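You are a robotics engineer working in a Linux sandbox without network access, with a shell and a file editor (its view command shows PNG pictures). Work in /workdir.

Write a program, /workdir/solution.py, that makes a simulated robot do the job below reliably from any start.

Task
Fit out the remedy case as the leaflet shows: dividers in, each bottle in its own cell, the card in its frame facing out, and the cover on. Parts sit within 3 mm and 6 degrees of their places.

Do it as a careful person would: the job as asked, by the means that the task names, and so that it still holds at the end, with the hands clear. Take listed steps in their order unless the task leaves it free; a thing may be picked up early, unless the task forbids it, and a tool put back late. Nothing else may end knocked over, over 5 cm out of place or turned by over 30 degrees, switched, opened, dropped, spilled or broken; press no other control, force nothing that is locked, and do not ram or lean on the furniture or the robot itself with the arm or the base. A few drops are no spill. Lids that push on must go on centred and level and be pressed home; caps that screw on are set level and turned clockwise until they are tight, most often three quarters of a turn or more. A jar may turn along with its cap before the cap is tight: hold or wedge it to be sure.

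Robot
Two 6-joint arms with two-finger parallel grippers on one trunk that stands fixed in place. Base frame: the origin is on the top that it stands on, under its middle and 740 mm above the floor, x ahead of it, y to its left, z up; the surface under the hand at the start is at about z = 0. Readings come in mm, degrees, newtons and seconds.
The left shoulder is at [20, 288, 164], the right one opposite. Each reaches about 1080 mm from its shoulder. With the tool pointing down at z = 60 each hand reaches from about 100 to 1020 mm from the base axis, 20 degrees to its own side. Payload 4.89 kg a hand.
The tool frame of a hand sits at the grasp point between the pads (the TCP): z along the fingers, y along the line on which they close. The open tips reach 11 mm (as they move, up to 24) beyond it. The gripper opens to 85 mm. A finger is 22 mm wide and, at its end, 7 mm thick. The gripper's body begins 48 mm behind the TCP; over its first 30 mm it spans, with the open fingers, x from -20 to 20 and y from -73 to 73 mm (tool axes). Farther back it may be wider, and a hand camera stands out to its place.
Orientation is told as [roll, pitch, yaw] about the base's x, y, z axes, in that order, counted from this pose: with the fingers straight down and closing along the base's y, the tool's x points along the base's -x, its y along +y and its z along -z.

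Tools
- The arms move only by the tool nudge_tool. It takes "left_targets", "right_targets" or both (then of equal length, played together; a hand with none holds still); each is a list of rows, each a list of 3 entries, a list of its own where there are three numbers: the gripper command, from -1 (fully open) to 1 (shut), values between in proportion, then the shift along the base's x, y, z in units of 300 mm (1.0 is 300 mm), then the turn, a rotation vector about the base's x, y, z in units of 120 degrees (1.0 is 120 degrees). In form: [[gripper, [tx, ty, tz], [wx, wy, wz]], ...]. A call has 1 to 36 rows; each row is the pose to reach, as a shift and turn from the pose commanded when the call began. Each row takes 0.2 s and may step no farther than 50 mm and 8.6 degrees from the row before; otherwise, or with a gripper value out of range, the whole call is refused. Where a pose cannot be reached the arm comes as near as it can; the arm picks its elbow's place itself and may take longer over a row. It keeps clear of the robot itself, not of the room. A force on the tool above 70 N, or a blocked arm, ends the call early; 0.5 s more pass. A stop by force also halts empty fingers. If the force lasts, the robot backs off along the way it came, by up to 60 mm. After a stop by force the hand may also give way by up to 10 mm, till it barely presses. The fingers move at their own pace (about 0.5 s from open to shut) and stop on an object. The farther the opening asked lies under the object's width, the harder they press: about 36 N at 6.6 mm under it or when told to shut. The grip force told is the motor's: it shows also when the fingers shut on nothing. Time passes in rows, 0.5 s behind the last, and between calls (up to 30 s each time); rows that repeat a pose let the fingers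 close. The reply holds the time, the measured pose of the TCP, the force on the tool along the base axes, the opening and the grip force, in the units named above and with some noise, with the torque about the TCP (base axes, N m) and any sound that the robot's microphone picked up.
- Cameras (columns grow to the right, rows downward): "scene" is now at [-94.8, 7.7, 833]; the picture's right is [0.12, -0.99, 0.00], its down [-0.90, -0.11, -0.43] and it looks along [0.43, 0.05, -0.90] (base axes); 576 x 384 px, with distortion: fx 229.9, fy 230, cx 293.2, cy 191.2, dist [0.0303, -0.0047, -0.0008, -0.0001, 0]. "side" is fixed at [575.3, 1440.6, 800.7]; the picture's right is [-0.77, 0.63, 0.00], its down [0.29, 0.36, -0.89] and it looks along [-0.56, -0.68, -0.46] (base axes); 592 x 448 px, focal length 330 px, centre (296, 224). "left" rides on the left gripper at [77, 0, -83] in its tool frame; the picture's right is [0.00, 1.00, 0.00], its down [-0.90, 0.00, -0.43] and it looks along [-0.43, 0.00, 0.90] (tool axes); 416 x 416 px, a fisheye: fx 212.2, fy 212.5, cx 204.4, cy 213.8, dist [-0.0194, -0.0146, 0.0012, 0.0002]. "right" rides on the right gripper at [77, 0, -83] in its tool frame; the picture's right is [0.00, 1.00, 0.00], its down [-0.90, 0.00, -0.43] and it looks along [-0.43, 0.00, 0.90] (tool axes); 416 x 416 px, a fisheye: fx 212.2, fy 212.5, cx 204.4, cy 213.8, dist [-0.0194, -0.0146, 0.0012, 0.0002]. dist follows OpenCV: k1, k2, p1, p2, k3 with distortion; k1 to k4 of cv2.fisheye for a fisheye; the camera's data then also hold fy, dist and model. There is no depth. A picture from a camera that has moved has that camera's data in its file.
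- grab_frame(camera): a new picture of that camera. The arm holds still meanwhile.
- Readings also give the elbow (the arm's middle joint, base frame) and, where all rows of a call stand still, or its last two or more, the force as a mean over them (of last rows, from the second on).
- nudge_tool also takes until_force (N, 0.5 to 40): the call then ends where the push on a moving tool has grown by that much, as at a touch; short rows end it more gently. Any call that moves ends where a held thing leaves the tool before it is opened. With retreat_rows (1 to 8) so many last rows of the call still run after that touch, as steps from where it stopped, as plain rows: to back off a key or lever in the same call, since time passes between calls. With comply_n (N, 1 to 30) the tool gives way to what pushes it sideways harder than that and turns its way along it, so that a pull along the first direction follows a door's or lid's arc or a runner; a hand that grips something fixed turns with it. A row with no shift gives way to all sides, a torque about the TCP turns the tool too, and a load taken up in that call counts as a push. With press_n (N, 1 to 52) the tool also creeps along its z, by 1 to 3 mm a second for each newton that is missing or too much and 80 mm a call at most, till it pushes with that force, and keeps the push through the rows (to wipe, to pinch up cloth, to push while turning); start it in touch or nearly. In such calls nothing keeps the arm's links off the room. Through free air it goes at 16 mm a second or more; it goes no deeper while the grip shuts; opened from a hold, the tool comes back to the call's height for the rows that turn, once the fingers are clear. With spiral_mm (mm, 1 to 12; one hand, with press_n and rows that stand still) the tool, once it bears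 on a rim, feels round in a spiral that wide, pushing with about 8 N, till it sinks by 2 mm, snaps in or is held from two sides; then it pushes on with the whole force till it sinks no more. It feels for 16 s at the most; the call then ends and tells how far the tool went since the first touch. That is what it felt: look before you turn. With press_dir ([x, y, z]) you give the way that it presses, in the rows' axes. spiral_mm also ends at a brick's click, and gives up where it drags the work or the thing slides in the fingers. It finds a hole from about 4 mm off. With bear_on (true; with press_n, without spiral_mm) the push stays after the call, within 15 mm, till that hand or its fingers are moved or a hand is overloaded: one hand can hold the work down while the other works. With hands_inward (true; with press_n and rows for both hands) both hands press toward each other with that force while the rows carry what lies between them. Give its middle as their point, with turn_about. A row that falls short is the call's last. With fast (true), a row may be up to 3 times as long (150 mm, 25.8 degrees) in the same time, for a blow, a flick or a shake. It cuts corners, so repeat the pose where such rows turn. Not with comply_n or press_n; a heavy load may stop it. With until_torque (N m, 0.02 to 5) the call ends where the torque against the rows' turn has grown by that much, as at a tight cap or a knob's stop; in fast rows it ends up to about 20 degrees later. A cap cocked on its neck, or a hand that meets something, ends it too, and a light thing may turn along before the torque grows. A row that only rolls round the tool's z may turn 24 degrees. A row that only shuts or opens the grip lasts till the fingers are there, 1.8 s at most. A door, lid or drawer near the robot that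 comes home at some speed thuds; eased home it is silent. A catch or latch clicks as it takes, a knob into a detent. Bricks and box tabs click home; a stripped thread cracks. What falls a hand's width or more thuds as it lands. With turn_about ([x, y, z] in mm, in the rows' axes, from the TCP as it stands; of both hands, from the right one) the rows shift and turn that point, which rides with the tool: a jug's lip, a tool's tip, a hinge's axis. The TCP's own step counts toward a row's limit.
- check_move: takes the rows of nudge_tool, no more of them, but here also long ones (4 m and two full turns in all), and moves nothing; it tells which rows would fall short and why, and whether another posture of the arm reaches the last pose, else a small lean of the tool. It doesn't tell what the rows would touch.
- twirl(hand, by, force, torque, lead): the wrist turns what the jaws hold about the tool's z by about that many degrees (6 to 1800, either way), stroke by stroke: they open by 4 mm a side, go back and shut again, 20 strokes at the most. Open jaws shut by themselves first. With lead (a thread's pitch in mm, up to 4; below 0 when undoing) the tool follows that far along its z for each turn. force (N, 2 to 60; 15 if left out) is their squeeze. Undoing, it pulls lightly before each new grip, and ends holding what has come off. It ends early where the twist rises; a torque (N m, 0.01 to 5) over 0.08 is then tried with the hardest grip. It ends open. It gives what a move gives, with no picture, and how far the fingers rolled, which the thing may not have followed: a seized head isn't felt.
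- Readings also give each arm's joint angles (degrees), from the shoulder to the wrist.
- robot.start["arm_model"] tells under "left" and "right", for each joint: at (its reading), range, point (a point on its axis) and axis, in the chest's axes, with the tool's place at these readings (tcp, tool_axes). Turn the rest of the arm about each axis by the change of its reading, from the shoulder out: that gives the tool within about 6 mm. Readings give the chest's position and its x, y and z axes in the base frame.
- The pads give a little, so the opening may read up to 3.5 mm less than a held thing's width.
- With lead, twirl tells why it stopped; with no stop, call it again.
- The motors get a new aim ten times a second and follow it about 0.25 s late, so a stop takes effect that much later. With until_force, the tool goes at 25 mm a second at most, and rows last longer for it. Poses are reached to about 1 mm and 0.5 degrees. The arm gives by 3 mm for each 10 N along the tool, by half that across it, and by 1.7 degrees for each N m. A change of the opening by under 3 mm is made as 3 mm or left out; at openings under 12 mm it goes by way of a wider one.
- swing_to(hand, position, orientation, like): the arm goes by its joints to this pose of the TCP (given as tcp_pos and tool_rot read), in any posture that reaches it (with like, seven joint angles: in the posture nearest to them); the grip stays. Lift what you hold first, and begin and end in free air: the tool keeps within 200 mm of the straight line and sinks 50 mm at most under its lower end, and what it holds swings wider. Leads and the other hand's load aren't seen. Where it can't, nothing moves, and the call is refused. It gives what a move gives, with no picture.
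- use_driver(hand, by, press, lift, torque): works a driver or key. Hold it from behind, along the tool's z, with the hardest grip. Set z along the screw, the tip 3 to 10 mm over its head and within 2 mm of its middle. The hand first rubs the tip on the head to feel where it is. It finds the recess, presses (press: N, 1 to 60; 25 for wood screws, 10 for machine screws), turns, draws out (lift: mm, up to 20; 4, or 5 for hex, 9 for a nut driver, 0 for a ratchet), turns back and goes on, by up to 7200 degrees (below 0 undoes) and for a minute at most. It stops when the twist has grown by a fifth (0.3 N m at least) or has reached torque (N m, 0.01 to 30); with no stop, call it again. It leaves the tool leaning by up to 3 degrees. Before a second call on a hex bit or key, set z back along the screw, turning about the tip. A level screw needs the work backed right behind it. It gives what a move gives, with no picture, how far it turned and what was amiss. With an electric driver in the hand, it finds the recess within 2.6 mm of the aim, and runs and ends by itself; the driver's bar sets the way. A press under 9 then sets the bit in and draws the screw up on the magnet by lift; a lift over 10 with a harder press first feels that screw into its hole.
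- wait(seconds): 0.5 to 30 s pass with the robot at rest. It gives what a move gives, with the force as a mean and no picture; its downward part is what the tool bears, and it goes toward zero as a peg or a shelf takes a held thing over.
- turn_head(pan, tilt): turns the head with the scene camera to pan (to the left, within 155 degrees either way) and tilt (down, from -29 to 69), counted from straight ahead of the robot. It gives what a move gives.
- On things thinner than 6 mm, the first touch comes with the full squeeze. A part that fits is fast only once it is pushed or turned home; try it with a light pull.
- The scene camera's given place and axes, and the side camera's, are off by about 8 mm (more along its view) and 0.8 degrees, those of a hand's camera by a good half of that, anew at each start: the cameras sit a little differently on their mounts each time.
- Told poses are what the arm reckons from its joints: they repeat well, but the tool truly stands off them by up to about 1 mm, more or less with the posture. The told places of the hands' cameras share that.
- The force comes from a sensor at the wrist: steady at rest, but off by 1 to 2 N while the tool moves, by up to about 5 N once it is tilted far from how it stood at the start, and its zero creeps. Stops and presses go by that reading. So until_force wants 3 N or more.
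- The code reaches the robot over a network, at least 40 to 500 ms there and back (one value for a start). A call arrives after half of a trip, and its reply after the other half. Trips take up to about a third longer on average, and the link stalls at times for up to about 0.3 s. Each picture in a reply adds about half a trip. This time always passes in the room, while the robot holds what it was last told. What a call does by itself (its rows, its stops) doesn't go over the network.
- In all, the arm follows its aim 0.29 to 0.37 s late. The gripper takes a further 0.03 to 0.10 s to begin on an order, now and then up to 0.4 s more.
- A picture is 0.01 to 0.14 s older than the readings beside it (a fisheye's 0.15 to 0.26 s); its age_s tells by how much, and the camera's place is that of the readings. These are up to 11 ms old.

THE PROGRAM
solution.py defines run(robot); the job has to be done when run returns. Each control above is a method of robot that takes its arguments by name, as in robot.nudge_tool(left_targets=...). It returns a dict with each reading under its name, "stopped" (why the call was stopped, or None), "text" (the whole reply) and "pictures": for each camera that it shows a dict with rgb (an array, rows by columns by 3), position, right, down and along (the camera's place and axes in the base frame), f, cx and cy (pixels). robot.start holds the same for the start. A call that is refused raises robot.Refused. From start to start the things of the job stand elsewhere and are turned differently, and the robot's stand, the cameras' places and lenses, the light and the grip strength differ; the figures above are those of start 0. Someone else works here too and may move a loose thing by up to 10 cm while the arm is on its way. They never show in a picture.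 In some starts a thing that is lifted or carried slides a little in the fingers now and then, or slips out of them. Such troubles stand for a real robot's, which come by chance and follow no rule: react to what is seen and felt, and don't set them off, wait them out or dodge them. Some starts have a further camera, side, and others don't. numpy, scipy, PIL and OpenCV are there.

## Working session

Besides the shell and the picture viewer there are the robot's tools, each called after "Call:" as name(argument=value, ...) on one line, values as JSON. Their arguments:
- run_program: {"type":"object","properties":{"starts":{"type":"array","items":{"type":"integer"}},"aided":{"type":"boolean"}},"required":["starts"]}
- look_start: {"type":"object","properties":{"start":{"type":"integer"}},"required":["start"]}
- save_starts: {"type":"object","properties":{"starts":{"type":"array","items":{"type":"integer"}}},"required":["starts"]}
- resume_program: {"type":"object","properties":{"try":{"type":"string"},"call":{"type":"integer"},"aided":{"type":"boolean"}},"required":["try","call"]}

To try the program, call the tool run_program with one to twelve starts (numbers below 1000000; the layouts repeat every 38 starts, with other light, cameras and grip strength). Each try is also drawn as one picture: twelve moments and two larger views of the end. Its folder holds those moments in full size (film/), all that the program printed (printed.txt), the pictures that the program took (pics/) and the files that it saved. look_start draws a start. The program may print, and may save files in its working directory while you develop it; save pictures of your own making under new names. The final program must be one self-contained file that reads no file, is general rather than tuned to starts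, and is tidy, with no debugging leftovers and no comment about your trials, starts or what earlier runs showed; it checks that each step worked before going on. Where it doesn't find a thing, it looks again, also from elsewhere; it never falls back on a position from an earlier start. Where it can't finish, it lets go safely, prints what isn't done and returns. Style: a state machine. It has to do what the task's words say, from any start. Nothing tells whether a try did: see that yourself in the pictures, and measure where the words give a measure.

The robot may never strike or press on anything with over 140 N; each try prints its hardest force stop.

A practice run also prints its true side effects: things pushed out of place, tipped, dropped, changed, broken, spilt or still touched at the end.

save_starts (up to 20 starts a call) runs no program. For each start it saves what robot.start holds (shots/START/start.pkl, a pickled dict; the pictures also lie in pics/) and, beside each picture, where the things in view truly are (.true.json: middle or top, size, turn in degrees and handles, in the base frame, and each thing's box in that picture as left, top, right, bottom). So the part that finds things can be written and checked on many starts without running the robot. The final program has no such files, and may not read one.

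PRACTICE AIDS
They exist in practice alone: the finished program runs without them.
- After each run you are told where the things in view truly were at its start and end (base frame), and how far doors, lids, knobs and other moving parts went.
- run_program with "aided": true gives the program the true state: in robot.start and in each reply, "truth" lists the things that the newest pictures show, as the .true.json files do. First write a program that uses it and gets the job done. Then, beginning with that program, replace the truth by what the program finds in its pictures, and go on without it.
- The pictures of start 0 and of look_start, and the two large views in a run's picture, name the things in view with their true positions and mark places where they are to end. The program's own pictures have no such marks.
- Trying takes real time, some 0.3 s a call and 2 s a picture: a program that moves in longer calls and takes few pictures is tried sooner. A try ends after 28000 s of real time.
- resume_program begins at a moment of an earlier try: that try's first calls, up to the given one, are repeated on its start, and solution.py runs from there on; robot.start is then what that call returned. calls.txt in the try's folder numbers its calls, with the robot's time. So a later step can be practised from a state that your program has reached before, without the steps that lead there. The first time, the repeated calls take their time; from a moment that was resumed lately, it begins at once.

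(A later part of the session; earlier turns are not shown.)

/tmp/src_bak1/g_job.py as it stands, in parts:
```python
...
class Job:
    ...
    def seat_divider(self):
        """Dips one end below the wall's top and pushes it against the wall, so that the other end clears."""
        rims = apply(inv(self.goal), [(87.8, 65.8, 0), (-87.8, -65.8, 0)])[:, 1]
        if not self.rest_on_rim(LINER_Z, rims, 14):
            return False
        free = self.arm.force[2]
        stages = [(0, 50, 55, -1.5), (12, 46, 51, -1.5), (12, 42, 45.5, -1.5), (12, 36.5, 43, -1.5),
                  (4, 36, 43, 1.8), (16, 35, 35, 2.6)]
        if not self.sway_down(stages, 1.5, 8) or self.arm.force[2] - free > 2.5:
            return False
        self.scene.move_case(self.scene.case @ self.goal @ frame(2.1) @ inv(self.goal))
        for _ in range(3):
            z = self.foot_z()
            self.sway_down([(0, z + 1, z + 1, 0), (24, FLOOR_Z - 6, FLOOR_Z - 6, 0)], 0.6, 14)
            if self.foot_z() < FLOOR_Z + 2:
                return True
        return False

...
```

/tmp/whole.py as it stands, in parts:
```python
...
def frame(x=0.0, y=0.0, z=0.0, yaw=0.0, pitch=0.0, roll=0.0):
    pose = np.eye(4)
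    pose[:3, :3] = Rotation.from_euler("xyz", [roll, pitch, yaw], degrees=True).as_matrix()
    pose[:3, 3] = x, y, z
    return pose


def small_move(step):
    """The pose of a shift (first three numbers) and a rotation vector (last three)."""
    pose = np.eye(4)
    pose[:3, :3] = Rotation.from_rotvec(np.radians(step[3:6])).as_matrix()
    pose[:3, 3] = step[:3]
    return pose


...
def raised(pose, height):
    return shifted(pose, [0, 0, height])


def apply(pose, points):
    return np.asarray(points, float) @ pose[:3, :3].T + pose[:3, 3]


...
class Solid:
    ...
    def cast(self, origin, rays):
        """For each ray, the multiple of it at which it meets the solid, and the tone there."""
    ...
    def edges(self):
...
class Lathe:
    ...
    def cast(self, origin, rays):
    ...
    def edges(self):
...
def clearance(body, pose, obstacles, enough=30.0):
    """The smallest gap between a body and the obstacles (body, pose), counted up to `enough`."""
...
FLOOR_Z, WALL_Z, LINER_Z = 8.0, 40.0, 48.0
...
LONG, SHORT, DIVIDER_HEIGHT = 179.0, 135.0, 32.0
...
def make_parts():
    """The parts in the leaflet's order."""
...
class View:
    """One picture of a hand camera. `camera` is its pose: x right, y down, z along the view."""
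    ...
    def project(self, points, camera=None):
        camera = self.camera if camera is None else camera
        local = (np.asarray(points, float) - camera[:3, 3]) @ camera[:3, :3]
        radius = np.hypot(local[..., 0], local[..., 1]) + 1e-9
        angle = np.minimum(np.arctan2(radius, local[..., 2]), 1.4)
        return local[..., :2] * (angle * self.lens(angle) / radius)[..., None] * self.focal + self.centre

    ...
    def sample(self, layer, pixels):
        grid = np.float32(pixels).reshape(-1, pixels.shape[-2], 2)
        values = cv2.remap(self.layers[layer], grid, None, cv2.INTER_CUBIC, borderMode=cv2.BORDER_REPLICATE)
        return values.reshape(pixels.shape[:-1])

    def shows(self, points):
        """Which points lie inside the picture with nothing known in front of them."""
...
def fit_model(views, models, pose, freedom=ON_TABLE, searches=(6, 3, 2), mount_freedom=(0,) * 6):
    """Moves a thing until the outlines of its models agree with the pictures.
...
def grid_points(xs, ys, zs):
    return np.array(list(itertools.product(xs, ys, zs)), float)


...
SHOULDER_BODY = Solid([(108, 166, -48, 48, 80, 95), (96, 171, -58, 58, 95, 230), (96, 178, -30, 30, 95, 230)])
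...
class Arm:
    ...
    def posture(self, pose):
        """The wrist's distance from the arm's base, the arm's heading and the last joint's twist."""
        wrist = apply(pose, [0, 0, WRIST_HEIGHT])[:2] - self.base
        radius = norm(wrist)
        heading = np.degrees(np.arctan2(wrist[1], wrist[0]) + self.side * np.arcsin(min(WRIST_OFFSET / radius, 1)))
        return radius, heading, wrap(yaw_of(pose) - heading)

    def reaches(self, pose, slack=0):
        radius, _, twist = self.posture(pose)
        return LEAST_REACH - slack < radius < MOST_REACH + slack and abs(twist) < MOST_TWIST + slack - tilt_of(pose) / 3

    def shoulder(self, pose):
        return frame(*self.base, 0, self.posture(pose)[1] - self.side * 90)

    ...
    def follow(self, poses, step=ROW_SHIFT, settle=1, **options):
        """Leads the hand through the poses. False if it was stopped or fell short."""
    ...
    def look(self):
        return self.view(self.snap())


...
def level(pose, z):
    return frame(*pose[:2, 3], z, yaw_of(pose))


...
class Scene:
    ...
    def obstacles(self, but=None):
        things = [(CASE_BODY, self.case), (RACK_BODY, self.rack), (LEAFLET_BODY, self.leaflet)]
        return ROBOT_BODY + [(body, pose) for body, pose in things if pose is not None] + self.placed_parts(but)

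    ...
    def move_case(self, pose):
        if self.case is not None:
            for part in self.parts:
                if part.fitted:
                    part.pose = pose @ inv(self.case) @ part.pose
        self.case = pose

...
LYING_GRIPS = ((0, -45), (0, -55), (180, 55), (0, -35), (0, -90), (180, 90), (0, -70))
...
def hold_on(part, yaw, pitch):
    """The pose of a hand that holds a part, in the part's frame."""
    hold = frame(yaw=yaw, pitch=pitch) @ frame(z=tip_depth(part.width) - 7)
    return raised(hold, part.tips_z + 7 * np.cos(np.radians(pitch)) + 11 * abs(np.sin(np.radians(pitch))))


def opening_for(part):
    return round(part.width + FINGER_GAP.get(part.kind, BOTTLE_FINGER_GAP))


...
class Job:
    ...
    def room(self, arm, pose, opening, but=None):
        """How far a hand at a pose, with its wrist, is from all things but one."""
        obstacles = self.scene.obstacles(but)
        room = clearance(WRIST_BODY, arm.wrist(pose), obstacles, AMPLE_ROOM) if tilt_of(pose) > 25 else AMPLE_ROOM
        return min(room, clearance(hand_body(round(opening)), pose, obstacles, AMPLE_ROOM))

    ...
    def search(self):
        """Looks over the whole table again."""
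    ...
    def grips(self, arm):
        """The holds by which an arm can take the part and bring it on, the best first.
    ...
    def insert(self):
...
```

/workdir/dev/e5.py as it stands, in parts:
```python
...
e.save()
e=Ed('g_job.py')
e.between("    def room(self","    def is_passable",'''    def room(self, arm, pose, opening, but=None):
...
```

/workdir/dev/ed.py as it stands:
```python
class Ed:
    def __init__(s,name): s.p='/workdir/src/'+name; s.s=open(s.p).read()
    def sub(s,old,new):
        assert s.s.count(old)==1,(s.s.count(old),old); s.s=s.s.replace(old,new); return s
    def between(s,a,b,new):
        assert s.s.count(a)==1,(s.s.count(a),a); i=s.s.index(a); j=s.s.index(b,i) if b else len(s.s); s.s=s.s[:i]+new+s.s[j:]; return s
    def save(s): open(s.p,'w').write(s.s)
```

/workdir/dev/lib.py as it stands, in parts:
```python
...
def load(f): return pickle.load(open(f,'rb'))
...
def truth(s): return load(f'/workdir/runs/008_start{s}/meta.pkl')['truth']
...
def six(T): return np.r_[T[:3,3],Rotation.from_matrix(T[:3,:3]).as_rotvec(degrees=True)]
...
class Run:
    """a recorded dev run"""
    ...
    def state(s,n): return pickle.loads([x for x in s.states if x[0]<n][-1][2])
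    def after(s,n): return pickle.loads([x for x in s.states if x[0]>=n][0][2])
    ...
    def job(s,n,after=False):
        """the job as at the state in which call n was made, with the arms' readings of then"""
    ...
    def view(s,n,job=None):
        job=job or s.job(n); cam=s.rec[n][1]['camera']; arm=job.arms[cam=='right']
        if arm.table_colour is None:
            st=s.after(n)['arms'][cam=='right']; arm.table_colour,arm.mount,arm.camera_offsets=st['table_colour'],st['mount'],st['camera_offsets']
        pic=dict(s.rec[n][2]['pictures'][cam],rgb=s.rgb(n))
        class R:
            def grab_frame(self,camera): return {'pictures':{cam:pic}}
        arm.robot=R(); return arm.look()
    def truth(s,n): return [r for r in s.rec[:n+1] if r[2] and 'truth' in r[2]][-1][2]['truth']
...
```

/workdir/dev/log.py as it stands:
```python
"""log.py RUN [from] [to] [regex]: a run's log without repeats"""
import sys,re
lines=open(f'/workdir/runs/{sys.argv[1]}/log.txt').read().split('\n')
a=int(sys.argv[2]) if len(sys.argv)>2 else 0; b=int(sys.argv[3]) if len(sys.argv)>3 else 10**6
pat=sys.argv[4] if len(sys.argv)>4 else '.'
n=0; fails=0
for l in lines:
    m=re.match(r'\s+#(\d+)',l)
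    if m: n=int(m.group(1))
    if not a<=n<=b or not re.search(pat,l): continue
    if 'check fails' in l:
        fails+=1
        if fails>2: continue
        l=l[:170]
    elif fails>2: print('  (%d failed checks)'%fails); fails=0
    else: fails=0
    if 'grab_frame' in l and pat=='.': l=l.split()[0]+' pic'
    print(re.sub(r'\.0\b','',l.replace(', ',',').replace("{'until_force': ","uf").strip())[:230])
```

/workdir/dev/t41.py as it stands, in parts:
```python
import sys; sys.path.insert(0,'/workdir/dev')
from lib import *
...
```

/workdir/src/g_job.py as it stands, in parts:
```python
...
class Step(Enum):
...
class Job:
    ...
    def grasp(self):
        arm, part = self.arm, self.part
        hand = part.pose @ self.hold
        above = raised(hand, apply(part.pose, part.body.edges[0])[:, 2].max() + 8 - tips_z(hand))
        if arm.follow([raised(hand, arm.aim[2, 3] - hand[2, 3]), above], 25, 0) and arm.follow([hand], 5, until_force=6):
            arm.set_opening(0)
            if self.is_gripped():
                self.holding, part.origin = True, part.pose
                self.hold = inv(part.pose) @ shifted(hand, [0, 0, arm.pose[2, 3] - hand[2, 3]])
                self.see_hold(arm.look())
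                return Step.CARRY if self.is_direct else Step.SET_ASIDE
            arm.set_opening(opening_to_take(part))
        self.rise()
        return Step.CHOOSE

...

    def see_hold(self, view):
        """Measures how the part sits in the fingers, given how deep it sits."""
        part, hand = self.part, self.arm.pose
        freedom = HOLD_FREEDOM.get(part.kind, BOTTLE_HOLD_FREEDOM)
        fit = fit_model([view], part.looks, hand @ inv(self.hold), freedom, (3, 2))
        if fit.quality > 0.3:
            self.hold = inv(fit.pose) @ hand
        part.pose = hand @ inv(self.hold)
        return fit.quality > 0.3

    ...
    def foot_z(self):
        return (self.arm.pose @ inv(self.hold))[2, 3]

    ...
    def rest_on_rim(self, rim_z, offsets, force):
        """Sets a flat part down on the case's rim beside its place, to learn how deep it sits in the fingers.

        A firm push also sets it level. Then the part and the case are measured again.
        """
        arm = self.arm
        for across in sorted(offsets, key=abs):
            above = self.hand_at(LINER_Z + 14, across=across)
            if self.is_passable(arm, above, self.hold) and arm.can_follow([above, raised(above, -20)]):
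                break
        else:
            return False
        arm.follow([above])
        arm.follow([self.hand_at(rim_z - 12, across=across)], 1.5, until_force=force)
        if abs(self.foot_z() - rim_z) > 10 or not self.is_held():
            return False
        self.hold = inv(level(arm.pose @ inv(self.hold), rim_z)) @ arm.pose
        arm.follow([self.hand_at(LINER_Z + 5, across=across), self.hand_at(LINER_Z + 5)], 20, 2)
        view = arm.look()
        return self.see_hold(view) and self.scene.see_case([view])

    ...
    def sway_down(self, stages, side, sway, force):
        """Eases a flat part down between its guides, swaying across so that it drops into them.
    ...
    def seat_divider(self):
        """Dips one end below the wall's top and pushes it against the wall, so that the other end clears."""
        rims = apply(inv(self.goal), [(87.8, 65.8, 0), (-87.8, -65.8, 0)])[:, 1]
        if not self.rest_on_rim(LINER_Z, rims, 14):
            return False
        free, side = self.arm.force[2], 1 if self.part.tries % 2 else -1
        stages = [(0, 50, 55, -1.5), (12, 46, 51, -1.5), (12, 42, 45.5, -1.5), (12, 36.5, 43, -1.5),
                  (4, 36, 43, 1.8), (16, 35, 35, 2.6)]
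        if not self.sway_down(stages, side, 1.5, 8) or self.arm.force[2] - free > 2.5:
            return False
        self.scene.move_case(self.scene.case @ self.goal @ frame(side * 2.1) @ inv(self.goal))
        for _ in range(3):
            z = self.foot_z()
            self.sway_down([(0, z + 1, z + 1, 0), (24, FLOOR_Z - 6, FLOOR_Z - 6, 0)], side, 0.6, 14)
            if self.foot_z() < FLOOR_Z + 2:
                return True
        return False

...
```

View /workdir/v/a.png

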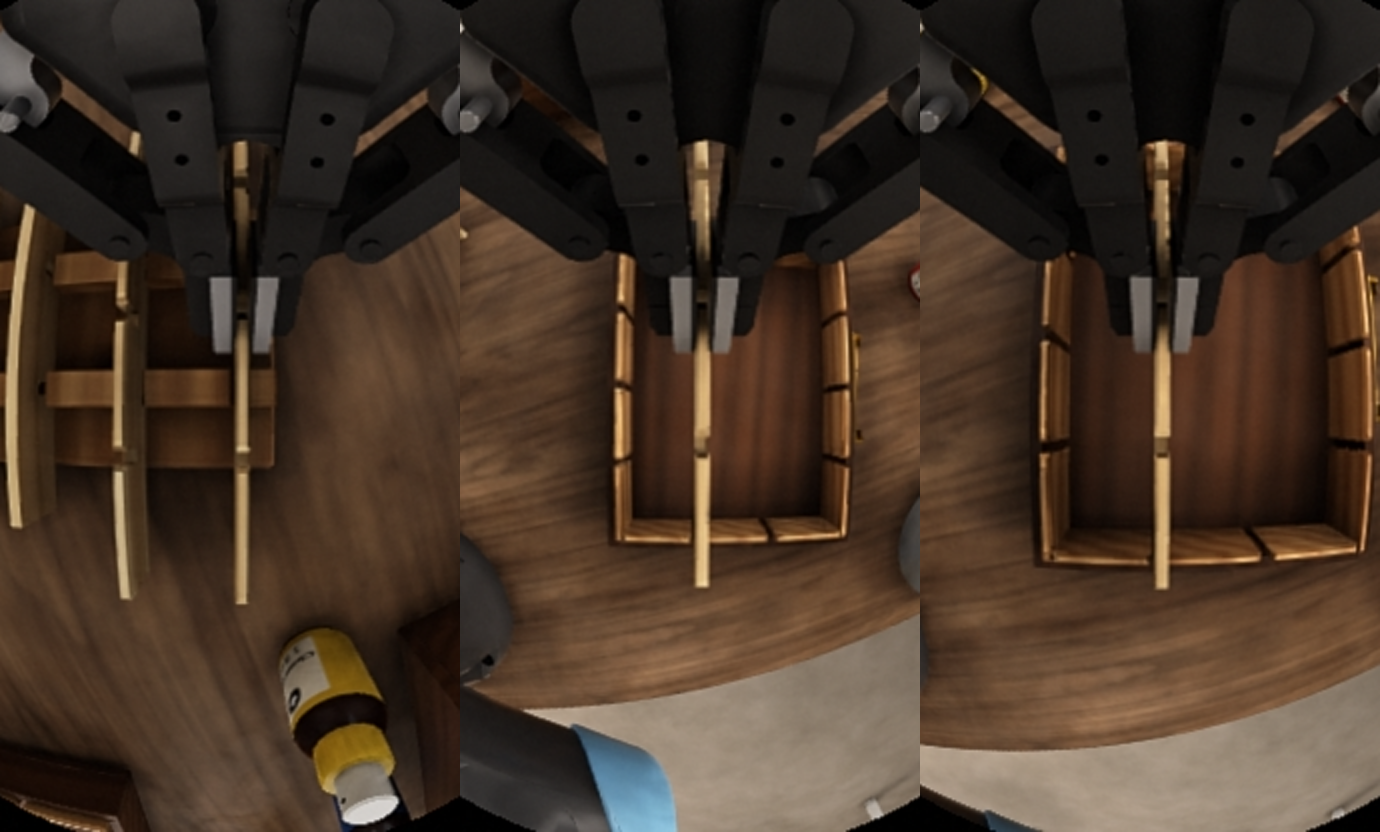

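```bash
cd /workdir; cat > dev/t42.py <<'E'
import sys; sys.path.insert(0,'/workdir/dev')
from lib import *
data=[]
for d in sorted(glob.glob('/workdir/runs/02[01345]_start*')):
    r=Run(os.path.basename(d)); per={}
    if r.states[0][1]!='survey': continue
    for st,nx in zip(r.states,r.states[1:]):
        if st[1] not in('insert','carry'): continue
        ns=[k for k in range(st[0]+1,nx[0]+1) if r.rec[k][0]=='grab_frame']
        if not ns: continue
        n=ns[0]; job=r.job(n); part=job.part
        if not job.holding or job.arm.width<1: continue
        if (st[1]=='carry')!=part.is_bottle: continue
        per[part.name]=per.get(part.name,0)+1
        if per[part.name]>1 or part.is_bottle and job.scene.parts.index(part)%3: continue
        hold=r.after(n)['job']['hold']; hand=job.arm.pose; pose=hand@inv(hold)
        if part.kind=='card' and nx[1]!='xx':
            hold=r.state(n)['job']['hold']; pose=hand@inv(hold); pose=level(pose,LINER_Z+5)
        v=r.view(n,job); hgt=part.body.edges[0][:,2].max()
        t=min(r.truth(n),key=lambda t:norm(t['centre']-apply(pose,[0,0,hgt/2])))
        c=apply(inv(pose),t['centre'])
        if norm(c[:2])>12: continue
        data.append((os.path.basename(d),n,job.scene.parts.index(part),pose,np.array(t['centre']),t['tilt'],v.rgb.astype(np.uint8),v.focal,v.centre,v.distortion,v.camera,v.screens,job.arm.table_colour,hand))
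pickle.dump(data,open('/tmp/holds.pkl','wb')); print(len(data))
E
time python3 dev/t42.py
cat > dev/t43.py <<'E'
import sys; sys.path.insert(0,'/workdir/dev')
from lib import *
parts=make_parts()
def items(kinds):
    for run,n,i,pose,c,tilt,rgb,f,ce,di,cam,scr,tc,hand in load('/tmp/holds.pkl'):
        p=parts[i]
        if (p.kind if not p.is_bottle else 'bottle') in kinds:
            yield run,n,p,pose,c,tilt,View(dict(rgb=rgb,f=f[0],fy=f[1],cx=ce[0],cy=ce[1],dist=di),cam,scr,tc),hand
if __name__=='__main__':
    S=[(3,2),(14,6,3,2),(18,9,4,2)]
    E=[];names=[]
    for run,n,p,pose,c,tilt,v,hand in items(['divider']):
        e0=apply(inv(pose),c)[0]
        E.append([[apply(inv(fit_model([v],p.looks,pose@frame(e0+off),(4,.3,0,0,0,.3),s).pose),c)[0] for off in (0,4,-4,8,-8)] for s in S]); names.append((run,n,p.name))
    E=np.array(E); print(len(E))
    for k,s in enumerate(S): print(s,'median',np.median(abs(E[:,k]),0),'>2:',(abs(E[:,k])>2).mean(0))
E
time python3 dev/t43.py
```

```text
323
234
(3, 2) median [0.4  3.93 3.85 7.96 7.91] >2: [0.   0.91 0.83 1.   0.97]
(14, 6, 3, 2) median [0.42 0.46 0.43 0.64 0.55] >2: [0.01 0.05 0.01 0.23 0.15]
(18, 9, 4, 2) median [0.42 0.43 0.44 0.49 0.43] >2: [0.02 0.05 0.01 0.09 0.01]
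real	0m15.569s
user	0m14.293s
sys	0m1.003s

real	2m35.244s
user	2m34.873s
sys	0m0.450s
```

```bash
cd /workdir; cat > dev/t44.py <<'E'
import sys; sys.path.insert(0,'/workdir/dev')
from t43 import *
def slide_divider(view, body, pose):
    """Slides a held divider along itself to where its end under the camera shows."""
    origin = apply(inv(pose), view.origin)
    lines = [grid_points(np.sign(origin[0]) * (body.high[:, 0].max() + np.arange(-15, 25, 0.5)), (y,), (DIVIDER_HEIGHT,)) for y in (-5, 0, 5)]
    left, middle, right = view.sample("pale", view.project(apply(pose, lines)))
    ridge = middle - np.minimum(left, right) if MODE==0 else middle - (left+right)/2 if MODE==1 else middle - np.maximum(left, right)
    ridge = abs(ridge)
    ridge -= ridge[:8].mean() * TH
    shifts = np.arange(-12, 12.1, 0.5)
    scores = [ridge @ np.isfinite(body.cast(origin - (shift, 0, 0), lines[1] - origin)[0]) for shift in shifts]
    return pose @ frame(shifts[np.argmax(scores)])
I=list(items(['divider']))
for MODE,TH in ((0,.5),(1,.5),(2,.5),(1,.35)):
    E=[];E1=[]
    for run,n,p,pose,c,tilt,v,hand in I:
        e0=apply(inv(pose),c)[0]
        ps=[slide_divider(v,p.body,pose@frame(e0+off)) for off in (0,4,-4,8,-8)]
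        E.append([apply(inv(q),c)[0] for q in ps])
    E=np.array(E)
    print(MODE,TH,'median',np.median(abs(E),0),'>2:',(abs(E)>2).mean(0),'>3',(abs(E)>3).mean(0))
    if MODE==1 and TH==.5: print([(I[k][0],I[k][1],E[k,0].round(1)) for k in np.where(abs(E[:,0])>2)[0]])
E
time python3 dev/t44.py
```

```text
0 0.5 median [1. 1. 1. 1. 1.] >2: [0.17 0.17 0.17 0.14 0.15] >3 [0.09 0.08 0.09 0.08 0.05]
1 0.5 median [1. 1. 1. 1. 1.] >2: [0.19 0.18 0.19 0.15 0.17] >3 [0.1  0.09 0.1  0.08 0.07]
[('020_start17', 65, np.float64(2.5)), ('020_start18', 165, np.float64(-5.0)), ('020_start19', 65, np.float64(2.5)), ('020_start25', 65, np.float64(-2.0)), ('020_start26', 165, np.float64(3.5)), ('020_start30', 165, np.float64(4.0)), ('021_start18', 165, np.float64(-4.0)), ('021_start2', 65, np.float64(2.0)), ('021_start21', 65, np.float64(2.0)), ('021_start21', 145, np.float64(-2.5)), ('021_start21', 170, np.float64(-3.0)), ('021_start3', 187, np.float64(-3.5)), ('021_start30', 167, np.float64(3.5)), ('021_start35', 165, np.float64(-3.5)), ('021_start37', 90, np.float64(11.5)), ('021_start8', 90, np.float64(-2.0)), ('023_start1', 177, np.float64(-2.5)), ('023_start2', 65, np.float64(2.5)), ('023_start21', 90, np.float64(2.0)), ('023_start21', 145, np.float64(-2.5)), ('023_start21', 170, np.float64(-3.0)), ('023_start33', 65, np.float64(-2.0)), ('023_start34', 165, np.float64(-4.0)), ('023_start5', 165, np.float64(5.0)), ('024_start22', 323, np.float64(-3.0)), ('024_start3', 434, np.float64(-3.0)), ('024_start34', 109, np.float64(-2.0)), ('024_start34', 325, np.float64(4.5)), ('024_start34', 397, np.float64(4.0)), ('024_start5', 317, np.float64(-3.5)), ('024_start5', 387, np.float64(4.0)), ('025_start1', 255, np.float64(-3.5)), ('025_start16', 215, np.float64(3.0)), ('025_start2', 65, np.float64(2.5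)), ('025_start21', 220, np.float64(4.0)), ('025_start23', 69, np.float64(-3.5)), ('025_start23', 146, np.float64(2.5)), ('025_start23', 266, np.float64(-4.0)), ('025_start24', 224, np.float64(3.5)), ('025_start3', 227, np.float64(2.5)), ('025_start30', 65, np.float64(2.5)), ('025_start30', 145, np.float64(-3.5)), ('025_start30', 260, np.float64(4.5)), ('025_start36', 263, np.float64(3.5))]
2 0.5 median [1. 1. 1. 1. 1.] >2: [0.21 0.2  0.21 0.17 0.19] >3 [0.12 0.1  0.12 0.09 0.08]
1 0.35 median [1. 1. 1. 1. 1.] >2: [0.13 0.11 0.13 0.12 0.12] >3 [0.08 0.06 0.07 0.06 0.05]
real	0m34.812s
user	0m30.986s
sys	0m3.975s
```

```bash
cd /workdir; cat > dev/t45.py <<'E'
import sys; sys.path.insert(0,'/workdir/dev')
from t43 import *
from multiprocessing import Pool
S=[(3,2),(18,9,4,2),(10,5,2),(18,9,4,2,2)]
FR={'divider':(4,.3,0,0,0,.3),'card':(4,.3,0,0,0,.3),'cover':(3,3,0,0,0,2)}
I=list(items(sys.argv[1:]))
def one(k):
    run,n,p,pose,c,tilt,v,hand=I[k]; e0=apply(inv(pose),c)[0]; out=[]
    if p.kind=='cover': d=inv(pose)[:3,:3]@hand[:3,0]; e0=0
    else: d=np.array([1.,0,0])
    for s in S:
        fits=[fit_model([v],p.looks,pose@frame(*d*(e0+off)),FR.get(p.kind,(4,.3,0,0,0,0)),s) for off in (0,4,-4,8,-8)]
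        out.append([(apply(inv(f.pose),c)@d,f.quality,f.count) for f in fits])
    return out
R=np.array(Pool(2).map(one,range(len(I)))); pickle.dump(R,open('/tmp/R_%s.pkl'%sys.argv[1],'wb'))
print(sys.argv[1:],len(R))
for k,s in enumerate(S):
    E=R[:,k,:,0]; print(s,'median',np.median(abs(E),0),'>2:',(abs(E)>2).mean(0))
    if k:
        for m in (0,0.02):
            B=np.where(R[:,k,:,1]>R[:,0,:,1]+m,E,R[:,0,:,0]); print('    best-of',m,'>2:',(abs(B)>2).mean(0))
E
for k in divider card cover bottle; do timeout 500 python3 dev/t45.py $k; done
```

```text
['divider'] 234
(3, 2) median [0.4  3.93 3.85 7.96 7.91] >2: [0.   0.91 0.83 1.   0.97]
(18, 9, 4, 2) median [0.42 0.43 0.44 0.49 0.43] >2: [0.02 0.05 0.01 0.09 0.01]
    best-of 0 >2: [0.   0.1  0.07 0.12 0.04]
    best-of 0.02 >2: [0.   0.22 0.16 0.18 0.07]
(10, 5, 2) median [0.42 0.45 0.44 4.97 4.45] >2: [0.01 0.06 0.01 0.74 0.64]
    best-of 0 >2: [0.   0.11 0.06 0.74 0.63]
    best-of 0.02 >2: [0.   0.23 0.14 0.74 0.64]
(18, 9, 4, 2, 2) median [0.43 0.46 0.45 0.5  0.46] >2: [0.02 0.05 0.01 0.09 0.02]
    best-of 0 >2: [0.   0.08 0.06 0.12 0.03]
    best-of 0.02 >2: [0.   0.23 0.16 0.19 0.1 ]
['card'] 0
['cover'] 0
['bottle'] 89
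(3, 2) median [0.39 0.86 0.46 6.09 3.4 ] >2: [0.   0.12 0.21 0.98 0.73]
(18, 9, 4, 2) median [0.4  0.4  0.37 0.4  0.36] >2: [0.01 0.01 0.01 0.02 0.01]
    best-of 0 >2: [0.01 0.01 0.01 0.02 0.01]
    best-of 0.02 >2: [0.01 0.01 0.01 0.02 0.01]
(10, 5, 2) median [0.4  0.39 0.4  0.4  0.42] >2: [0.   0.01 0.   0.04 0.07]
    best-of 0 >2: [0.   0.01 0.01 0.04 0.07]
    best-of 0.02 >2: [0.   0.01 0.01 0.04 0.07]
(18, 9, 4, 2, 2) median [0.4  0.39 0.37 0.39 0.38] >2: [0.01 0.01 0.01 0.02 0.01]
    best-of 0 >2: [0.01 0.01 0.01 0.02 0.01]
    best-of 0.02 >2: [0.01 0.01 0.01 0.02 0.01]Traceback (most recent call last):
  File "/workdir/dev/t45.py", line 18, in <module>
    E=R[:,k,:,0]; print(s,'median',np.median(abs(E),0),'>2:',(abs(E)>2).mean(0))
      ~^^^^^^^^^
IndexError: too many indices for array: array is 1-dimensional, but 4 were indexed
Traceback (most recent call last):
  File "/workdir/dev/t45.py", line 18, in <module>
    E=R[:,k,:,0]; print(s,'median',np.median(abs(E),0),'>2:',(abs(E)>2).mean(0))
      ~^^^^^^^^^
IndexError: too many indices for array: array is 1-dimensional, but 4 were indexed
```

```bash
cd /workdir; python3 - <<'E'
import glob,re,numpy as np
tot=0
for f in sorted(glob.glob('runs/0[12]*_start*/log.txt')):
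    last=None; state=None; rot=None
    for l in open(f):
        m=re.match(r'([A-Z_]+) ?(.*)',l)
        if m: state=m.group(1); name=m.group(2)
        m=re.search(r'rot \[(.*?)\]',l)
        if m: rot=m.group(1)
        m=re.match(r'\s+held (.*) \[(.*)\] tilt (.*)',l)
        if m:
            v=np.array(eval(m.group(2)))
            if state=='GRASP': last=(name,v)
            elif state=='CARRY' and last and last[0]==name:
                d=v-last[1]; tot+=1
                if np.linalg.norm(d)>2.2: print(f.split('/')[1],name,d.round(1),'tilt',m.group(3),'rot',rot)
                last=None
print(tot)
E
```

```text
015_start5 short divider 2 [-1.7 -1.2 -4.5] tilt 0 rot 0.0, 0.1, -14.2
015_start5 yellow pill bottle [  -8.7 -319.7 -121.4] tilt 0 rot 0.2, 10.1, 30.5
015_start5 red pill bottle [ 264.  -240.  -119.6] tilt 0 rot 0.2, 0.1, 30.3
015_start5 card [226.3 -73.3 -69.2] tilt 0 rot 0.4, -0.1, -104.0
016_start5 cover [ 130.6  -54.6 -116.8] tilt 0 rot 0.2, 0.0, 15.6
019_start12 green spray bottle [ 0.7  0.1 -2.9] tilt 0 rot 0.0, 0.0, -19.2
019_start4 short divider 3 [ 0.5 -0.4 -3.3] tilt 0 rot 0.1, 10.0, -1.8
020_start17 long divider 2 [ 2.5 -0.3 -2.7] tilt 0 rot -0.2, 31.1, -86.7
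020_start17 green pill bottle [ 1.3  0.1 -3.4] tilt 1 rot -0.3, 17.0, -131.6
020_start19 short divider 3 [ 0.4 -1.  -5.8] tilt 0 rot -0.1, 10.2, 1.4
020_start32 short divider 2 [ 1.9 -0.2 -3.6] tilt 1 rot 0.1, 23.9, -1.9
020_start32 short divider 3 [ 0.9  0.7 -2. ] tilt 0 rot -0.1, 24.3, -2.0
021_start19 blue dropper bottle [ -0.7   0.1 -31.6] tilt 0 rot 0.1, -0.2, -58.5
021_start19 yellow spray bottle [ 0.5 -0.3 -6.3] tilt 0 rot 0.1, -0.1, -43.7
021_start2 long divider 2 [ 4.5 -0.2 -6.5] tilt 0 rot -0.2, 31.0, -87.0
021_start2 yellow dropper bottle [ -1.1   1.1 -37.9] tilt 2 rot 0.2, 0.2, -58.6
021_start3 green dropper bottle [-0.5 -0.7 -3.6] tilt 0 rot 0.1, -0.1, 30.2
021_start30 short divider 2 [ 1.7  0.7 -3.7] tilt 0 rot 0.3, 23.9, -86.4
021_start30 blue pill bottle [ 0.3  0.  -8. ] tilt 1 rot 0.0, 0.1, -86.9
021_start36 short divider 1 [ 1.9  0.  -3.5] tilt 1 rot 0.0, 24.0, -4.4
023_start14 green pill bottle [  17.3    2.1 -168.8] tilt 90 rot -0.5, 25.0, 14.8
023_start2 short divider 1 [ 1.9  0.6 -3.5] tilt 0 rot 0.0, 24.3, 2.8
023_start33 long divider 1 [ 2.6  0.4 -4.1] tilt 0 rot 0.0, 24.3, -92.2
023_start33 green pill bottle [  -9.5    0.4 -169.3] tilt 90 rot 0.0, -22.6, 14.9
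023_start34 short divider 3 [ 0.8  0.7 -3.6] tilt 1 rot 0.2, 9.7, -6.1
023_start34 green pill bottle [ -17.8   -2.6 -169.7] tilt 90 rot 0.0, -25.0, 15.2
023_start5 green pill bottle [ -17.    -7.4 -169.3] tilt 90 rot -0.1, -24.8, 14.8
024_start14 short divider 3 [   0.   -15.6 -172.1] tilt 90 rot -0.1, 0.0, 112.3
024_start3 short divider 3 [ -19.2   -0.4 -111.9] tilt 0 rot 0.2, -9.8, 86.9
024_start30 short divider 2 [ 0.9 -0.5 -3.2] tilt 1 rot 0.0, 23.9, -86.8
024_start34 short divider 2 [   0.9   -0.8 -144.5] tilt 0 rot 0.2, 0.3, 111.7
024_start34 short divider 3 [ 1.0e-01  9.0e-01 -1.7e+02] tilt 0 rot -0.2, 0.3, 112.2
024_start34 short divider 3 [ 0.6  0.1 -4.7] tilt 0 rot 0.2, 0.0, -4.9
024_start36 short divider 3 [   5.9   -0.5 -170. ] tilt 8 rot 0.0, -0.1, 87.5
024_start36 short divider 3 [ 0.   0.2 -4.8] tilt 2 rot 0.3, 0.2, -3.3
024_start5 short divider 2 [-2.2 -0.3 -3.3] tilt 0 rot 0.1, -20.0, -14.0
025_start1 red spray bottle [  -0.2   -0.2 -140.4] tilt 0 rot 0.0, -0.2, 120.2
025_start20 long divider 1 [ 3.8  0.2 -0.2] tilt 1 rot -0.3, 23.9, -16.1
025_start21 yellow dropper bottle [ -24.    -2.3 -177.9] tilt 0 rot -0.2, -41.9, 0.0
025_start24 short divider 3 [  17.7    0.5 -164.1] tilt 0 rot -0.1, 10.0, -64.0
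025_start3 long divider 2 [ 2.9  0.5 -3.5] tilt 0 rot -0.1, 23.8, 1.3
025_start3 short divider 2 [ 2.9  0.7 -4.3] tilt 0 rot 0.2, 24.0, -88.5
025_start3 blue spray bottle [-0.7  1.2 -3.5] tilt 1 rot 0.0, 0.2, -43.9
025_start3 green pill bottle [ -15.9   -4.  -169.7] tilt 90 rot -0.1, -24.8, 45.3
025_start36 short divider 3 [  -0.3    0.4 -165.1] tilt 0 rot -0.1, 0.0, 86.8
715
```

```bash
cd /workdir; python3 - <<'E'
import sys; sys.path.insert(0,'/workdir/dev')
from lib import *
r=Run('025_start20'); job=r.job(66); arm=job.arm; hold=job.hold; p=job.part
start=arm.pose; print(six(start), r.rec[65][2]['left_joint angles'], r.rec[67][2]['left_joint angles'], r.rec[67][2].get('text')[:600])
for row in r.rec[67][1]['left_targets']:
    T=small_move(np.r_[0,0,0,np.array(row[2])*120])@start; T[:3,3]=start[:3,3]+np.array(row[1])*300
    P=T@inv(hold); S=arm.shoulder(T)
    print(six(T).round(0),np.round(arm.posture(T)),'sh %.1f'%clearance(p.body,P,[(SHOULDER_BODY,S)],60),'obst %.1f'%clearance(p.body,P,job.scene.obstacles(p),60),'end',apply(inv(S),apply(P,[[89,0,0],[-89,0,0]])).round(0).tolist())
E
```

```text
[397.2  382.4  167.9  -15.2   20.86  70.12] [-29.8, -14.6, 0.0, 127.8, 94.8, 74.2, 38.9] [30.7, -16.5, 0.0, 127.9, 88.3, 83.8, 13.4] time_s: 121.7
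left_tcp_pos: [186.2, 159.0, 167.6]
left_tool_rot: [-0.3, 23.9, -16.1]
left_contact_force: [-0.4, -1.6, 0.1]
left_mean force: [-0.71, -1.54, 0.54]
left_wrist_torque: [0.23, 0.0, -0.08]
left_grip_width: 3.9
left_grip_force: 23.3
left_joint angles: [30.7, -16.5, 0.0, 127.9, 88.3, 83.8, 13.4]
left_elbow: [-46.8, 475.1, 571.9]
right_tcp_pos: [449.3, -286.1, 600.5]
right_tool_rot: [0.1, 0.0, -0.2]
right_contact_force: [-0.3, 0.0, -0.1]
right_mean force: [-0.12, -0.04, -0.42]
right_wrist_torque: [0.0, -0.02, -0.01]
right_grip_width: 85.1
right_grip_force: 0.1
right_joint angles: [-0.1,
[397. 382. 168. -15.  21.  70.] [373.  30.  41.] sh 60.0 obst 59.9 end [[263.0, 202.0, 130.0], [146.0, 336.0, 130.0]]
[389. 355. 168. -14.  22.  63.] [373.  25.  39.] sh 60.0 obst 53.7 end [[257.0, 197.0, 130.0], [145.0, 335.0, 130.0]]
[378. 329. 168. -12.  22.  56.] [372.  20.  37.] sh 60.0 obst 58.4 end [[251.0, 192.0, 130.0], [144.0, 334.0, 130.0]]
[366. 304. 168. -11.  23.  49.] [372.  15.  34.] sh 60.0 obst 59.9 end [[245.0, 187.0, 130.0], [144.0, 333.0, 130.0]]
[351. 280. 168.  -9.  23.  41.] [371.  10.  32.] sh 60.0 obst 57.1 end [[238.0, 182.0, 130.0], [143.0, 333.0, 130.0]]
[335. 258. 168.  -7.  23.  34.] [371.   5.  30.] sh 60.0 obst 50.7 end [[232.0, 177.0, 130.0], [143.0, 332.0, 130.0]]
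[317. 238. 168.  -6.  24.  27.] [370.  -0.  28.] sh 60.0 obst 42.4 end [[225.0, 173.0, 130.0], [142.0, 331.0, 130.0]]
[298. 220. 168.  -4.  24.  20.] [369.  -5.  25.] sh 60.0 obst 37.0 end [[218.0, 169.0, 130.0], [142.0, 329.0, 130.0]]
[277. 203. 168.  -3.  24.  13.] [368. -10.  23.] sh 60.0 obst 43.5 end [[211.0, 165.0, 130.0], [141.0, 328.0, 130.0]]
[255. 189. 168.  -1.  24.   5.] [367. -16.  21.] sh 60.0 obst 60.0 end [[204.0, 161.0, 130.0], [140.0, 327.0, 130.0]]
[233. 177. 168.   0.  24.  -2.] [366. -21.  19.] sh 60.0 obst 60.0 end [[197.0, 157.0, 130.0], [140.0, 325.0, 130.0]]
[210. 167. 168.   2.  24.  -9.] [365. -26.  17.] sh 60.0 obst 60.0 end [[190.0, 153.0, 130.0], [139.0, 324.0, 130.0]]
[186. 159. 168.   3.  24. -16.] [364. -31.  15.] sh 60.0 obst 60.0 end [[183.0, 150.0, 130.0], [138.0, 322.0, 130.0]]
[186. 159. 168.   3.  24. -16.] [364. -31.  15.] sh 60.0 obst 60.0 end [[183.0, 150.0, 130.0], [138.0, 322.0, 130.0]]
[186. 159. 168.   3.  24. -16.] [364. -31.  15.] sh 60.0 obst 60.0 end [[183.0, 150.0, 130.0], [138.0, 322.0, 130.0]]
```

```bash
cd /workdir; cat > dev/t46.py <<'E'
import sys; sys.path.insert(0,'/workdir/dev')
from lib import *
rows=[]
for d in sorted(glob.glob('/workdir/runs/02[01345]_start*')):
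    r=Run(os.path.basename(d))
    if r.states[0][1]!='survey': continue
    for st,nx in zip(r.states,r.states[1:]):
        if st[1]!='insert': continue
        s=pickle.loads(st[2])
        if s['part']>4: continue
        h=['left','right'][s['arm']]
        ks=[k for k in range(st[0]+1,nx[0]+1) if r.rec[k][1].get('until_force')==8]
        if len(ks)<2: continue
        g=next(k for k in range(st[0]+1,nx[0]+1) if r.rec[k][0]=='grab_frame')
        a,b=r.rec[g-1][2],r.rec[ks[-1]][2]
        F=lambda x:np.array(x.get(h+'_mean force',x[h+'_contact_force'])); T=lambda x:np.array(x[h+'_wrist_torque'])
        yaw=b[h+'_tool_rot'][2]; R=frame(yaw=yaw)[:3,:3]
        rows.append((os.path.basename(d),ks[-1],s['part'],nx[1],(F(b)-F(a))@R,(T(b)-T(a))@R))
ok=np.array([np.r_[x[4],x[5]] for x in rows if x[3]=='release']); print(len(ok)); print(np.percentile(ok,[0,1,5,50,95,99,100],axis=0))
for x in rows:
    if x[3]!='release' or abs(x[5][1])>0.12: print(*x)
E
python3 dev/t46.py
```

```text
231
[[-1.85 -1.92 -0.82 -0.24 -0.21 -0.08]
 [-1.53 -1.49 -0.72 -0.21 -0.18 -0.07]
 [-1.   -0.96 -0.3  -0.14 -0.11 -0.06]
 [ 0.09  0.09  0.19 -0.02 -0.01  0.  ]
 [ 1.49  1.14  0.82  0.1   0.1   0.06]
 [ 1.77  1.81  0.99  0.15  0.14  0.1 ]
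 [ 2.18  2.    1.07  0.18  0.24  0.13]]
020_start25 68 0 release [-0.38 -0.28  0.39] [-0.04 -0.13 -0.01]
020_start27 118 2 release [0.65 0.13 0.25] [ 0.   -0.18 -0.02]
020_start28 93 1 release [-1.16  0.32 -0.03] [-0.16  0.14  0.05]
021_start2 68 0 release [ 0.83 -0.7  -0.32] [-0.02  0.18 -0.01]
021_start3 101 1 release [0.31 0.37 0.11] [ 0.09 -0.18 -0.02]
021_start35 168 4 release [-1.56  1.09  0.76] [-0.15 -0.17  0.03]
021_start36 168 4 carry [-0.2  -0.64 -1.06] [ 0.05  0.12 -0.03]
021_start37 93 1 release [ 1.03 -0.08 -0.3 ] [-0.08  0.13  0.03]
023_start1 180 4 carry [ 0.79 -1.94  0.95] [-0.04 -0.03  0.02]
023_start1 200 4 carry [-0.27 -0.73  0.13] [0.09 0.   0.03]
023_start1 220 4 carry [ 0.23 -1.06  0.67] [-0.1   0.01  0.  ]
023_start1 240 4 carry [ 0.83 -2.35  0.26] [ 0.01 -0.04  0.03]
023_start14 68 0 release [2.18 1.03 0.55] [ 0.09  0.14 -0.03]
023_start14 134 2 release [ 0.34 -0.65 -0.17] [-0.05  0.14  0.02]
023_start14 191 4 release [-0.49  0.91  0.15] [ 0.01 -0.16  0.02]
023_start2 168 4 release [ 1.15  0.3  -0.7 ] [ 0.01  0.24 -0.01]
023_start33 118 2 release [-0.68  0.27  0.33] [-0.11 -0.13  0.04]
023_start33 143 3 release [-0.69 -0.82 -0.03] [-0.06  0.14  0.01]
023_start5 68 0 release [0.75 1.06 0.35] [ 0.05 -0.15  0.02]
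023_start5 168 4 release [0.8  0.22 0.  ] [-0.09  0.14  0.01]
024_start14 111 0 release [-0.31 -0.02  0.69] [ 0.09 -0.19 -0.07]
024_start3 294 2 release [-0.86 -0.28  0.1 ] [ 0.01 -0.16  0.04]
024_start36 395 4 carry [-1.32 -0.02  4.53] [ 0.11 -0.34  0.04]
024_start36 407 4 carry [-1.38  0.94  5.37] [ 0.06 -0.27  0.06]
024_start36 419 4 carry [-2.04  0.12  4.77] [ 0.01 -0.36  0.01]
024_start36 431 4 carry [-2.1   0.35  4.55] [ 0.1  -0.31  0.03]
024_start36 443 4 carry [-0.86  0.32  4.51] [ 0.1  -0.31  0.02]
024_start36 455 4 carry [-1.85  0.    5.1 ] [ 0.03 -0.33  0.01]
024_start36 467 4 carry [-1.33 -0.6   4.7 ] [ 0.15 -0.23 -0.05]
024_start36 479 4 carry [-1.3   1.49  4.99] [-0.09 -0.2   0.02]
024_start36 491 4 carry [-2.05 -0.01  4.38] [ 0.02 -0.41  0.02]
024_start36 503 4 set_aside [0.06 1.48 4.57] [ 0.01 -0.17  0.06]
025_start20 76 0 carry [ 0.55 -0.47  1.55] [ 0.12 -0.06 -0.03]
025_start20 101 0 carry [0.28 0.25 1.94] [ 0.05 -0.27  0.03]
025_start20 133 0 carry [-0.09 -0.49  0.51] [ 0.1   0.02 -0.04]
025_start20 151 0 carry [-0.64  0.12  2.08] [ 0.01 -0.13  0.05]
025_start20 169 0 carry [-0.19  0.6   1.02] [-0.05 -0.09  0.01]
025_start20 197 0 carry [ 0.31  0.43 -0.2 ] [ 0.06 -0.05 -0.02]
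025_start23 149 3 carry [0.74 0.54 0.11] [ 0.09 -0.08 -0.05]
025_start24 120 2 release [0.71 0.15 0.28] [-0.09  0.13  0.06]
025_start3 101 1 release [0.21 0.13 0.56] [ 0.07 -0.21 -0.04]
```

```bash
cd /workdir; cat > /tmp/e.py <<'E'
import sys; sys.path.insert(0,'/workdir/dev')
from ed import Ed
e=Ed('g_job.py')
e.sub('''        fit = fit_model([view], part.looks, hand @ inv(self.hold), freedom, (3, 2))
''','''        fit = max((fit_model([view], part.looks, hand @ inv(self.hold), freedom, searches)
                   for searches in [(3, 2)] + [(18, 9, 4, 2)] * may_have_slid), key=lambda fit: fit.quality)
''')
e.sub('def see_hold(self, view):','def see_hold(self, view, may_have_slid=True):')
e.sub('''                self.see_hold(arm.look())
                return Step.CARRY''','''                self.see_hold(arm.look(), may_have_slid=False)
                return Step.CARRY''')
e.sub('        arm.follow([above])\n','        arm.follow([raised(above, 25), above])\n')
e.between('        free, side = self.arm.force[2]','        for _ in range(3):\n            z = self.foot_z()','''        free = self.arm.force[2]
        side, stroke = 1 if self.part.tries % 2 else -1, 1 if self.part.tries < 3 else 2
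        stages = [(0, 50, 55, -1.5), (12, 46, 51, -1.5), (12, 42, 45.5, -1.5), (12, 36.5, 43, -1.5),
                  (4, 36, 43, 1.8), (16, 35, 35, 2.6)]
        if not self.sway_down(np.multiply(stages, (1, 1, 1, stroke)), side, 1.5, 8) or self.arm.force[2] - free > 1.4:
            return False
        self.scene.move_case(self.scene.case @ self.goal @ frame(side * (2.6 * stroke - 0.5)) @ inv(self.goal))
''')
e.save()
E
python3 /tmp/e.py; for s in 16 21 36; do python3 dev/log.py 025_start$s 240 400 'DROPP|APPROACH|SEARCH|see_bottle|check fails|cpu' | cut -c1-200 | head -14; done
```

```text
APPROACH yellow dropper bottle
fit see_bottle q 0.73 n 93 at [444.9,-116,0,0,0,0] moved [0.5,-0.3,0,0,0,0]
DROPPED yellow dropper bottle [([426,-127,17],90)]
SEARCH yellow dropper bottle
cpu 15.2
APPROACH yellow dropper bottle
SEARCH yellow dropper bottle
APPROACH yellow dropper bottle
SEARCH yellow dropper bottle
APPROACH yellow dropper bottle
SEARCH yellow dropper bottle
APPROACH yellow dropper bottle
SEARCH yellow dropper bottle
APPROACH yellow dropper bottle
APPROACH yellow dropper bottle
fit see_bottle q 0.78 n 88 at [370.1,-246.5,0,0,0,0] moved [0.5,-0.6,0,0,0,0]
DROPPED yellow dropper bottle [([350,-246,17],90)]
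SEARCH yellow dropper bottle
cpu 13.3
APPROACH yellow dropper bottle
SEARCH yellow dropper bottle
APPROACH yellow dropper bottle
SEARCH yellow dropper bottle
APPROACH yellow dropper bottle
SEARCH yellow dropper bottle
APPROACH yellow dropper bottle
SEARCH yellow dropper bottle
APPROACH red dropper bottle
#272 check fails: right hand would fall short: row 12 (row 12: the arm would meet the robot's body; short by 14 mm and 0 degrees; another posture of the arm reaches
#276 check fails: left hand would fall short: row 15,16,17,18,19,20,21 (row 15: the arm would meet the other arm; short by 20 mm and 2 degrees; another postur
  (9 failed checks)
fit see_bottle q 0.66 n 81 at [15.5,-219.6,0,0,0,0] moved [0.4,1.5,0,0,0,0]
APPROACH yellow dropper bottle
fit see_bottle q 0.85 n 80 at [221.3,-265.3,0,0,0,0] moved [0.2,-0.5,0,0,0,0]
DROPPED yellow dropper bottle [([245,-263,17],90)]
SEARCH yellow dropper bottle
cpu 11.3
APPROACH yellow dropper bottle
SEARCH yellow dropper bottle
APPROACH yellow dropper bottle
SEARCH yellow dropper bottle
```

```bash
cd /workdir; cat > dev/t47.py <<'E'
import sys; sys.path.insert(0,'/workdir/dev')
from lib import *
for s in (16,21,30,36,23):
    r=Run(f'025_start{s}'); st=[x for x in r.states if x[1]=='approach'][-2]
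    n=st[0]+1; job=r.job(n); part=job.part=job.scene.parts[6]; part.pose=pickle.loads(st[2])['parts'][6]['pose']
    t=[t for k in range(n,n-40,-1) for t in r.truth(k) if 'arnica' in t['name']][0]
    print(s,st[:2],'mid',apply(part.pose,[0,0,52]).round(),'axis',part.pose[:3,2].round(2),'truth',t['centre'],t['tilt'])
    print('   near',[(p.name[:10],(p.pose[:2,3]-apply(part.pose,[0,0,70])[:2]).round().tolist()) for p in job.scene.parts if p is not part and p.pose is not None and norm(p.pose[:2,3]-apply(part.pose,[0,0,70])[:2])<130])
    for arm in job.arms:
        print('  ',arm.name,[(g,int(arm.reaches(part.pose@hold_on(part,*g))),round(job.room(arm,part.pose@hold_on(part,*g),opening_for(part),part),1)) for g in LYING_GRIPS])
        job.is_direct=False; print('     ',[(round(c,1),six(h)[3:].round()) for c,h,p in job.grips(arm)])
E
python3 dev/t47.py
```

```text
16 (509, 'approach') mid [ 426. -126.   17.] axis [-0.87 -0.5   0.  ] truth [426.0, -127.0, 17.0] 90
   near [('yellow spr', [99.0, 7.0]), ('blue pill ', [71.0, -88.0]), ('yellow pil', [-15.0, -88.0])]
   left [((0, -45), 1, np.float64(-2.4)), ((0, -55), 1, np.float64(-9.7)), ((180, 55), 1, np.float64(-9.7)), ((0, -35), 1, np.float64(-6.4)), ((0, -90), 1, 10.0), ((180, 90), 1, 10.0), ((0, -70), 1, np.float64(0.4))]
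      []
   right [((0, -45), 0, np.float64(-2.4)), ((0, -55), 0, np.float64(-9.7)), ((180, 55), 1, np.float64(-9.7)), ((0, -35), 0, np.float64(-6.4)), ((0, -90), 0, 10.0), ((180, 90), 1, 10.0), ((0, -70), 0, np.float64(0.4))]
      []
21 (515, 'approach') mid [ 347. -247.   17.] axis [-1.  0.  0.] truth [350.0, -246.0, 17.0] 90
   near [('green drop', [-49.0, 113.0]), ('green spra', [27.0, -113.0]), ('blue spray', [-81.0, 14.0]), ('yellow pil', [-39.0, -47.0])]
   left [((0, -45), 1, np.float64(-14.8)), ((0, -55), 1, np.float64(-9.3)), ((180, 55), 1, np.float64(-13.9)), ((0, -35), 1, np.float64(-14.8)), ((0, -90), 1, np.float64(3.4)), ((180, 90), 1, np.float64(3.4)), ((0, -70), 1, np.float64(-7.3))]
      []
   right [((0, -45), 0, np.float64(-75.4)), ((0, -55), 0, np.float64(-55.8)), ((180, 55), 0, np.float64(-55.8)), ((0, -35), 0, np.float64(-77.8)), ((0, -90), 0, np.float64(3.4)), ((180, 90), 1, np.float64(3.4)), ((0, -70), 0, np.float64(-7.3))]
      []
30 (552, 'approach') mid [287.  39.  17.] axis [-0.73  0.69  0.  ] truth [289.0, 37.0, 17.0] 90
   near [('long divid', [1.0, 81.0]), ('long divid', [-1.0, 125.0]), ('short divi', [0.0, 102.0]), ('short divi', [-43.0, 101.0]), ('short divi', [45.0, 104.0]), ('red droppe', [68.0, 62.0]), ('blue pill ', [1.0, -89.0])]
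   left [((0, -45), 0, np.float64(-4.5)), ((0, -55), 0, np.float64(-5.5)), ((180, 55), 1, np.float64(-13.9)), ((0, -35), 0, np.float64(-11.8)), ((0, -90), 0, np.float64(-2.2)), ((180, 90), 1, np.float64(-2.2)), ((0, -70), 0, np.float64(-5.5))]
      []
   right [((0, -45), 1, np.float64(-4.5)), ((0, -55), 1, np.float64(-5.5)), ((180, 55), 1, np.float64(-13.9)), ((0, -35), 1, np.float64(-7.3)), ((0, -90), 1, np.float64(-2.2)), ((180, 90), 1, np.float64(-2.2)), ((0, -70), 1, np.float64(-5.5))]
      []
36 (569, 'approach') mid [ 245. -266.   17.] axis [1.   0.08 0.  ] truth [245.0, -263.0, 17.0] 90
   near [('green drop', [-112.0, -48.0]), ('red spray ', [21.0, 43.0]), ('yellow pil', [80.0, 14.0])]
   left [((0, -45), 1, np.float64(-11.7)), ((0, -55), 1, np.float64(-11.7)), ((180, 55), 1, np.float64(-11.7)), ((0, -35), 1, np.float64(-11.0)), ((0, -90), 1, np.float64(-8.3)), ((180, 90), 1, np.float64(-8.3)), ((0, -70), 1, np.float64(-19.9))]
      []
   right [((0, -45), 1, np.float64(-11.7)), ((0, -55), 1, np.float64(-11.7)), ((180, 55), 0, np.float64(-11.7)), ((0, -35), 1, np.float64(-11.0)), ((0, -90), 1, np.float64(-8.3)), ((180, 90), 0, np.float64(-8.3)), ((0, -70), 1, np.float64(-19.9))]
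      []
23 (561, 'approach') mid [479. -43.  17.] axis [1. 0. 0.] truth [475.0, -43.0, 17.0] 90
   near [('green drop', [13.0, 27.0]), ('yellow spr', [-108.0, 55.0])]
   left [((0, -45), 1, np.float64(-19.7)), ((0, -55), 1, np.float64(-13.7)), ((180, 55), 1, np.float64(-19.5)), ((0, -35), 1, np.float64(-20.0)), ((0, -90), 1, np.float64(-15.4)), ((180, 90), 1, np.float64(-15.4)), ((0, -70), 1, np.float64(-14.2))]
      []
   right [((0, -45), 1, np.float64(-19.9)), ((0, -55), 1, np.float64(-13.7)), ((180, 55), 0, np.float64(-19.5)), ((0, -35), 1, np.float64(-19.4)), ((0, -90), 1, np.float64(-15.4)), ((180, 90), 1, np.float64(-15.4)), ((0, -70), 1, np.float64(-14.2))]
      []
```

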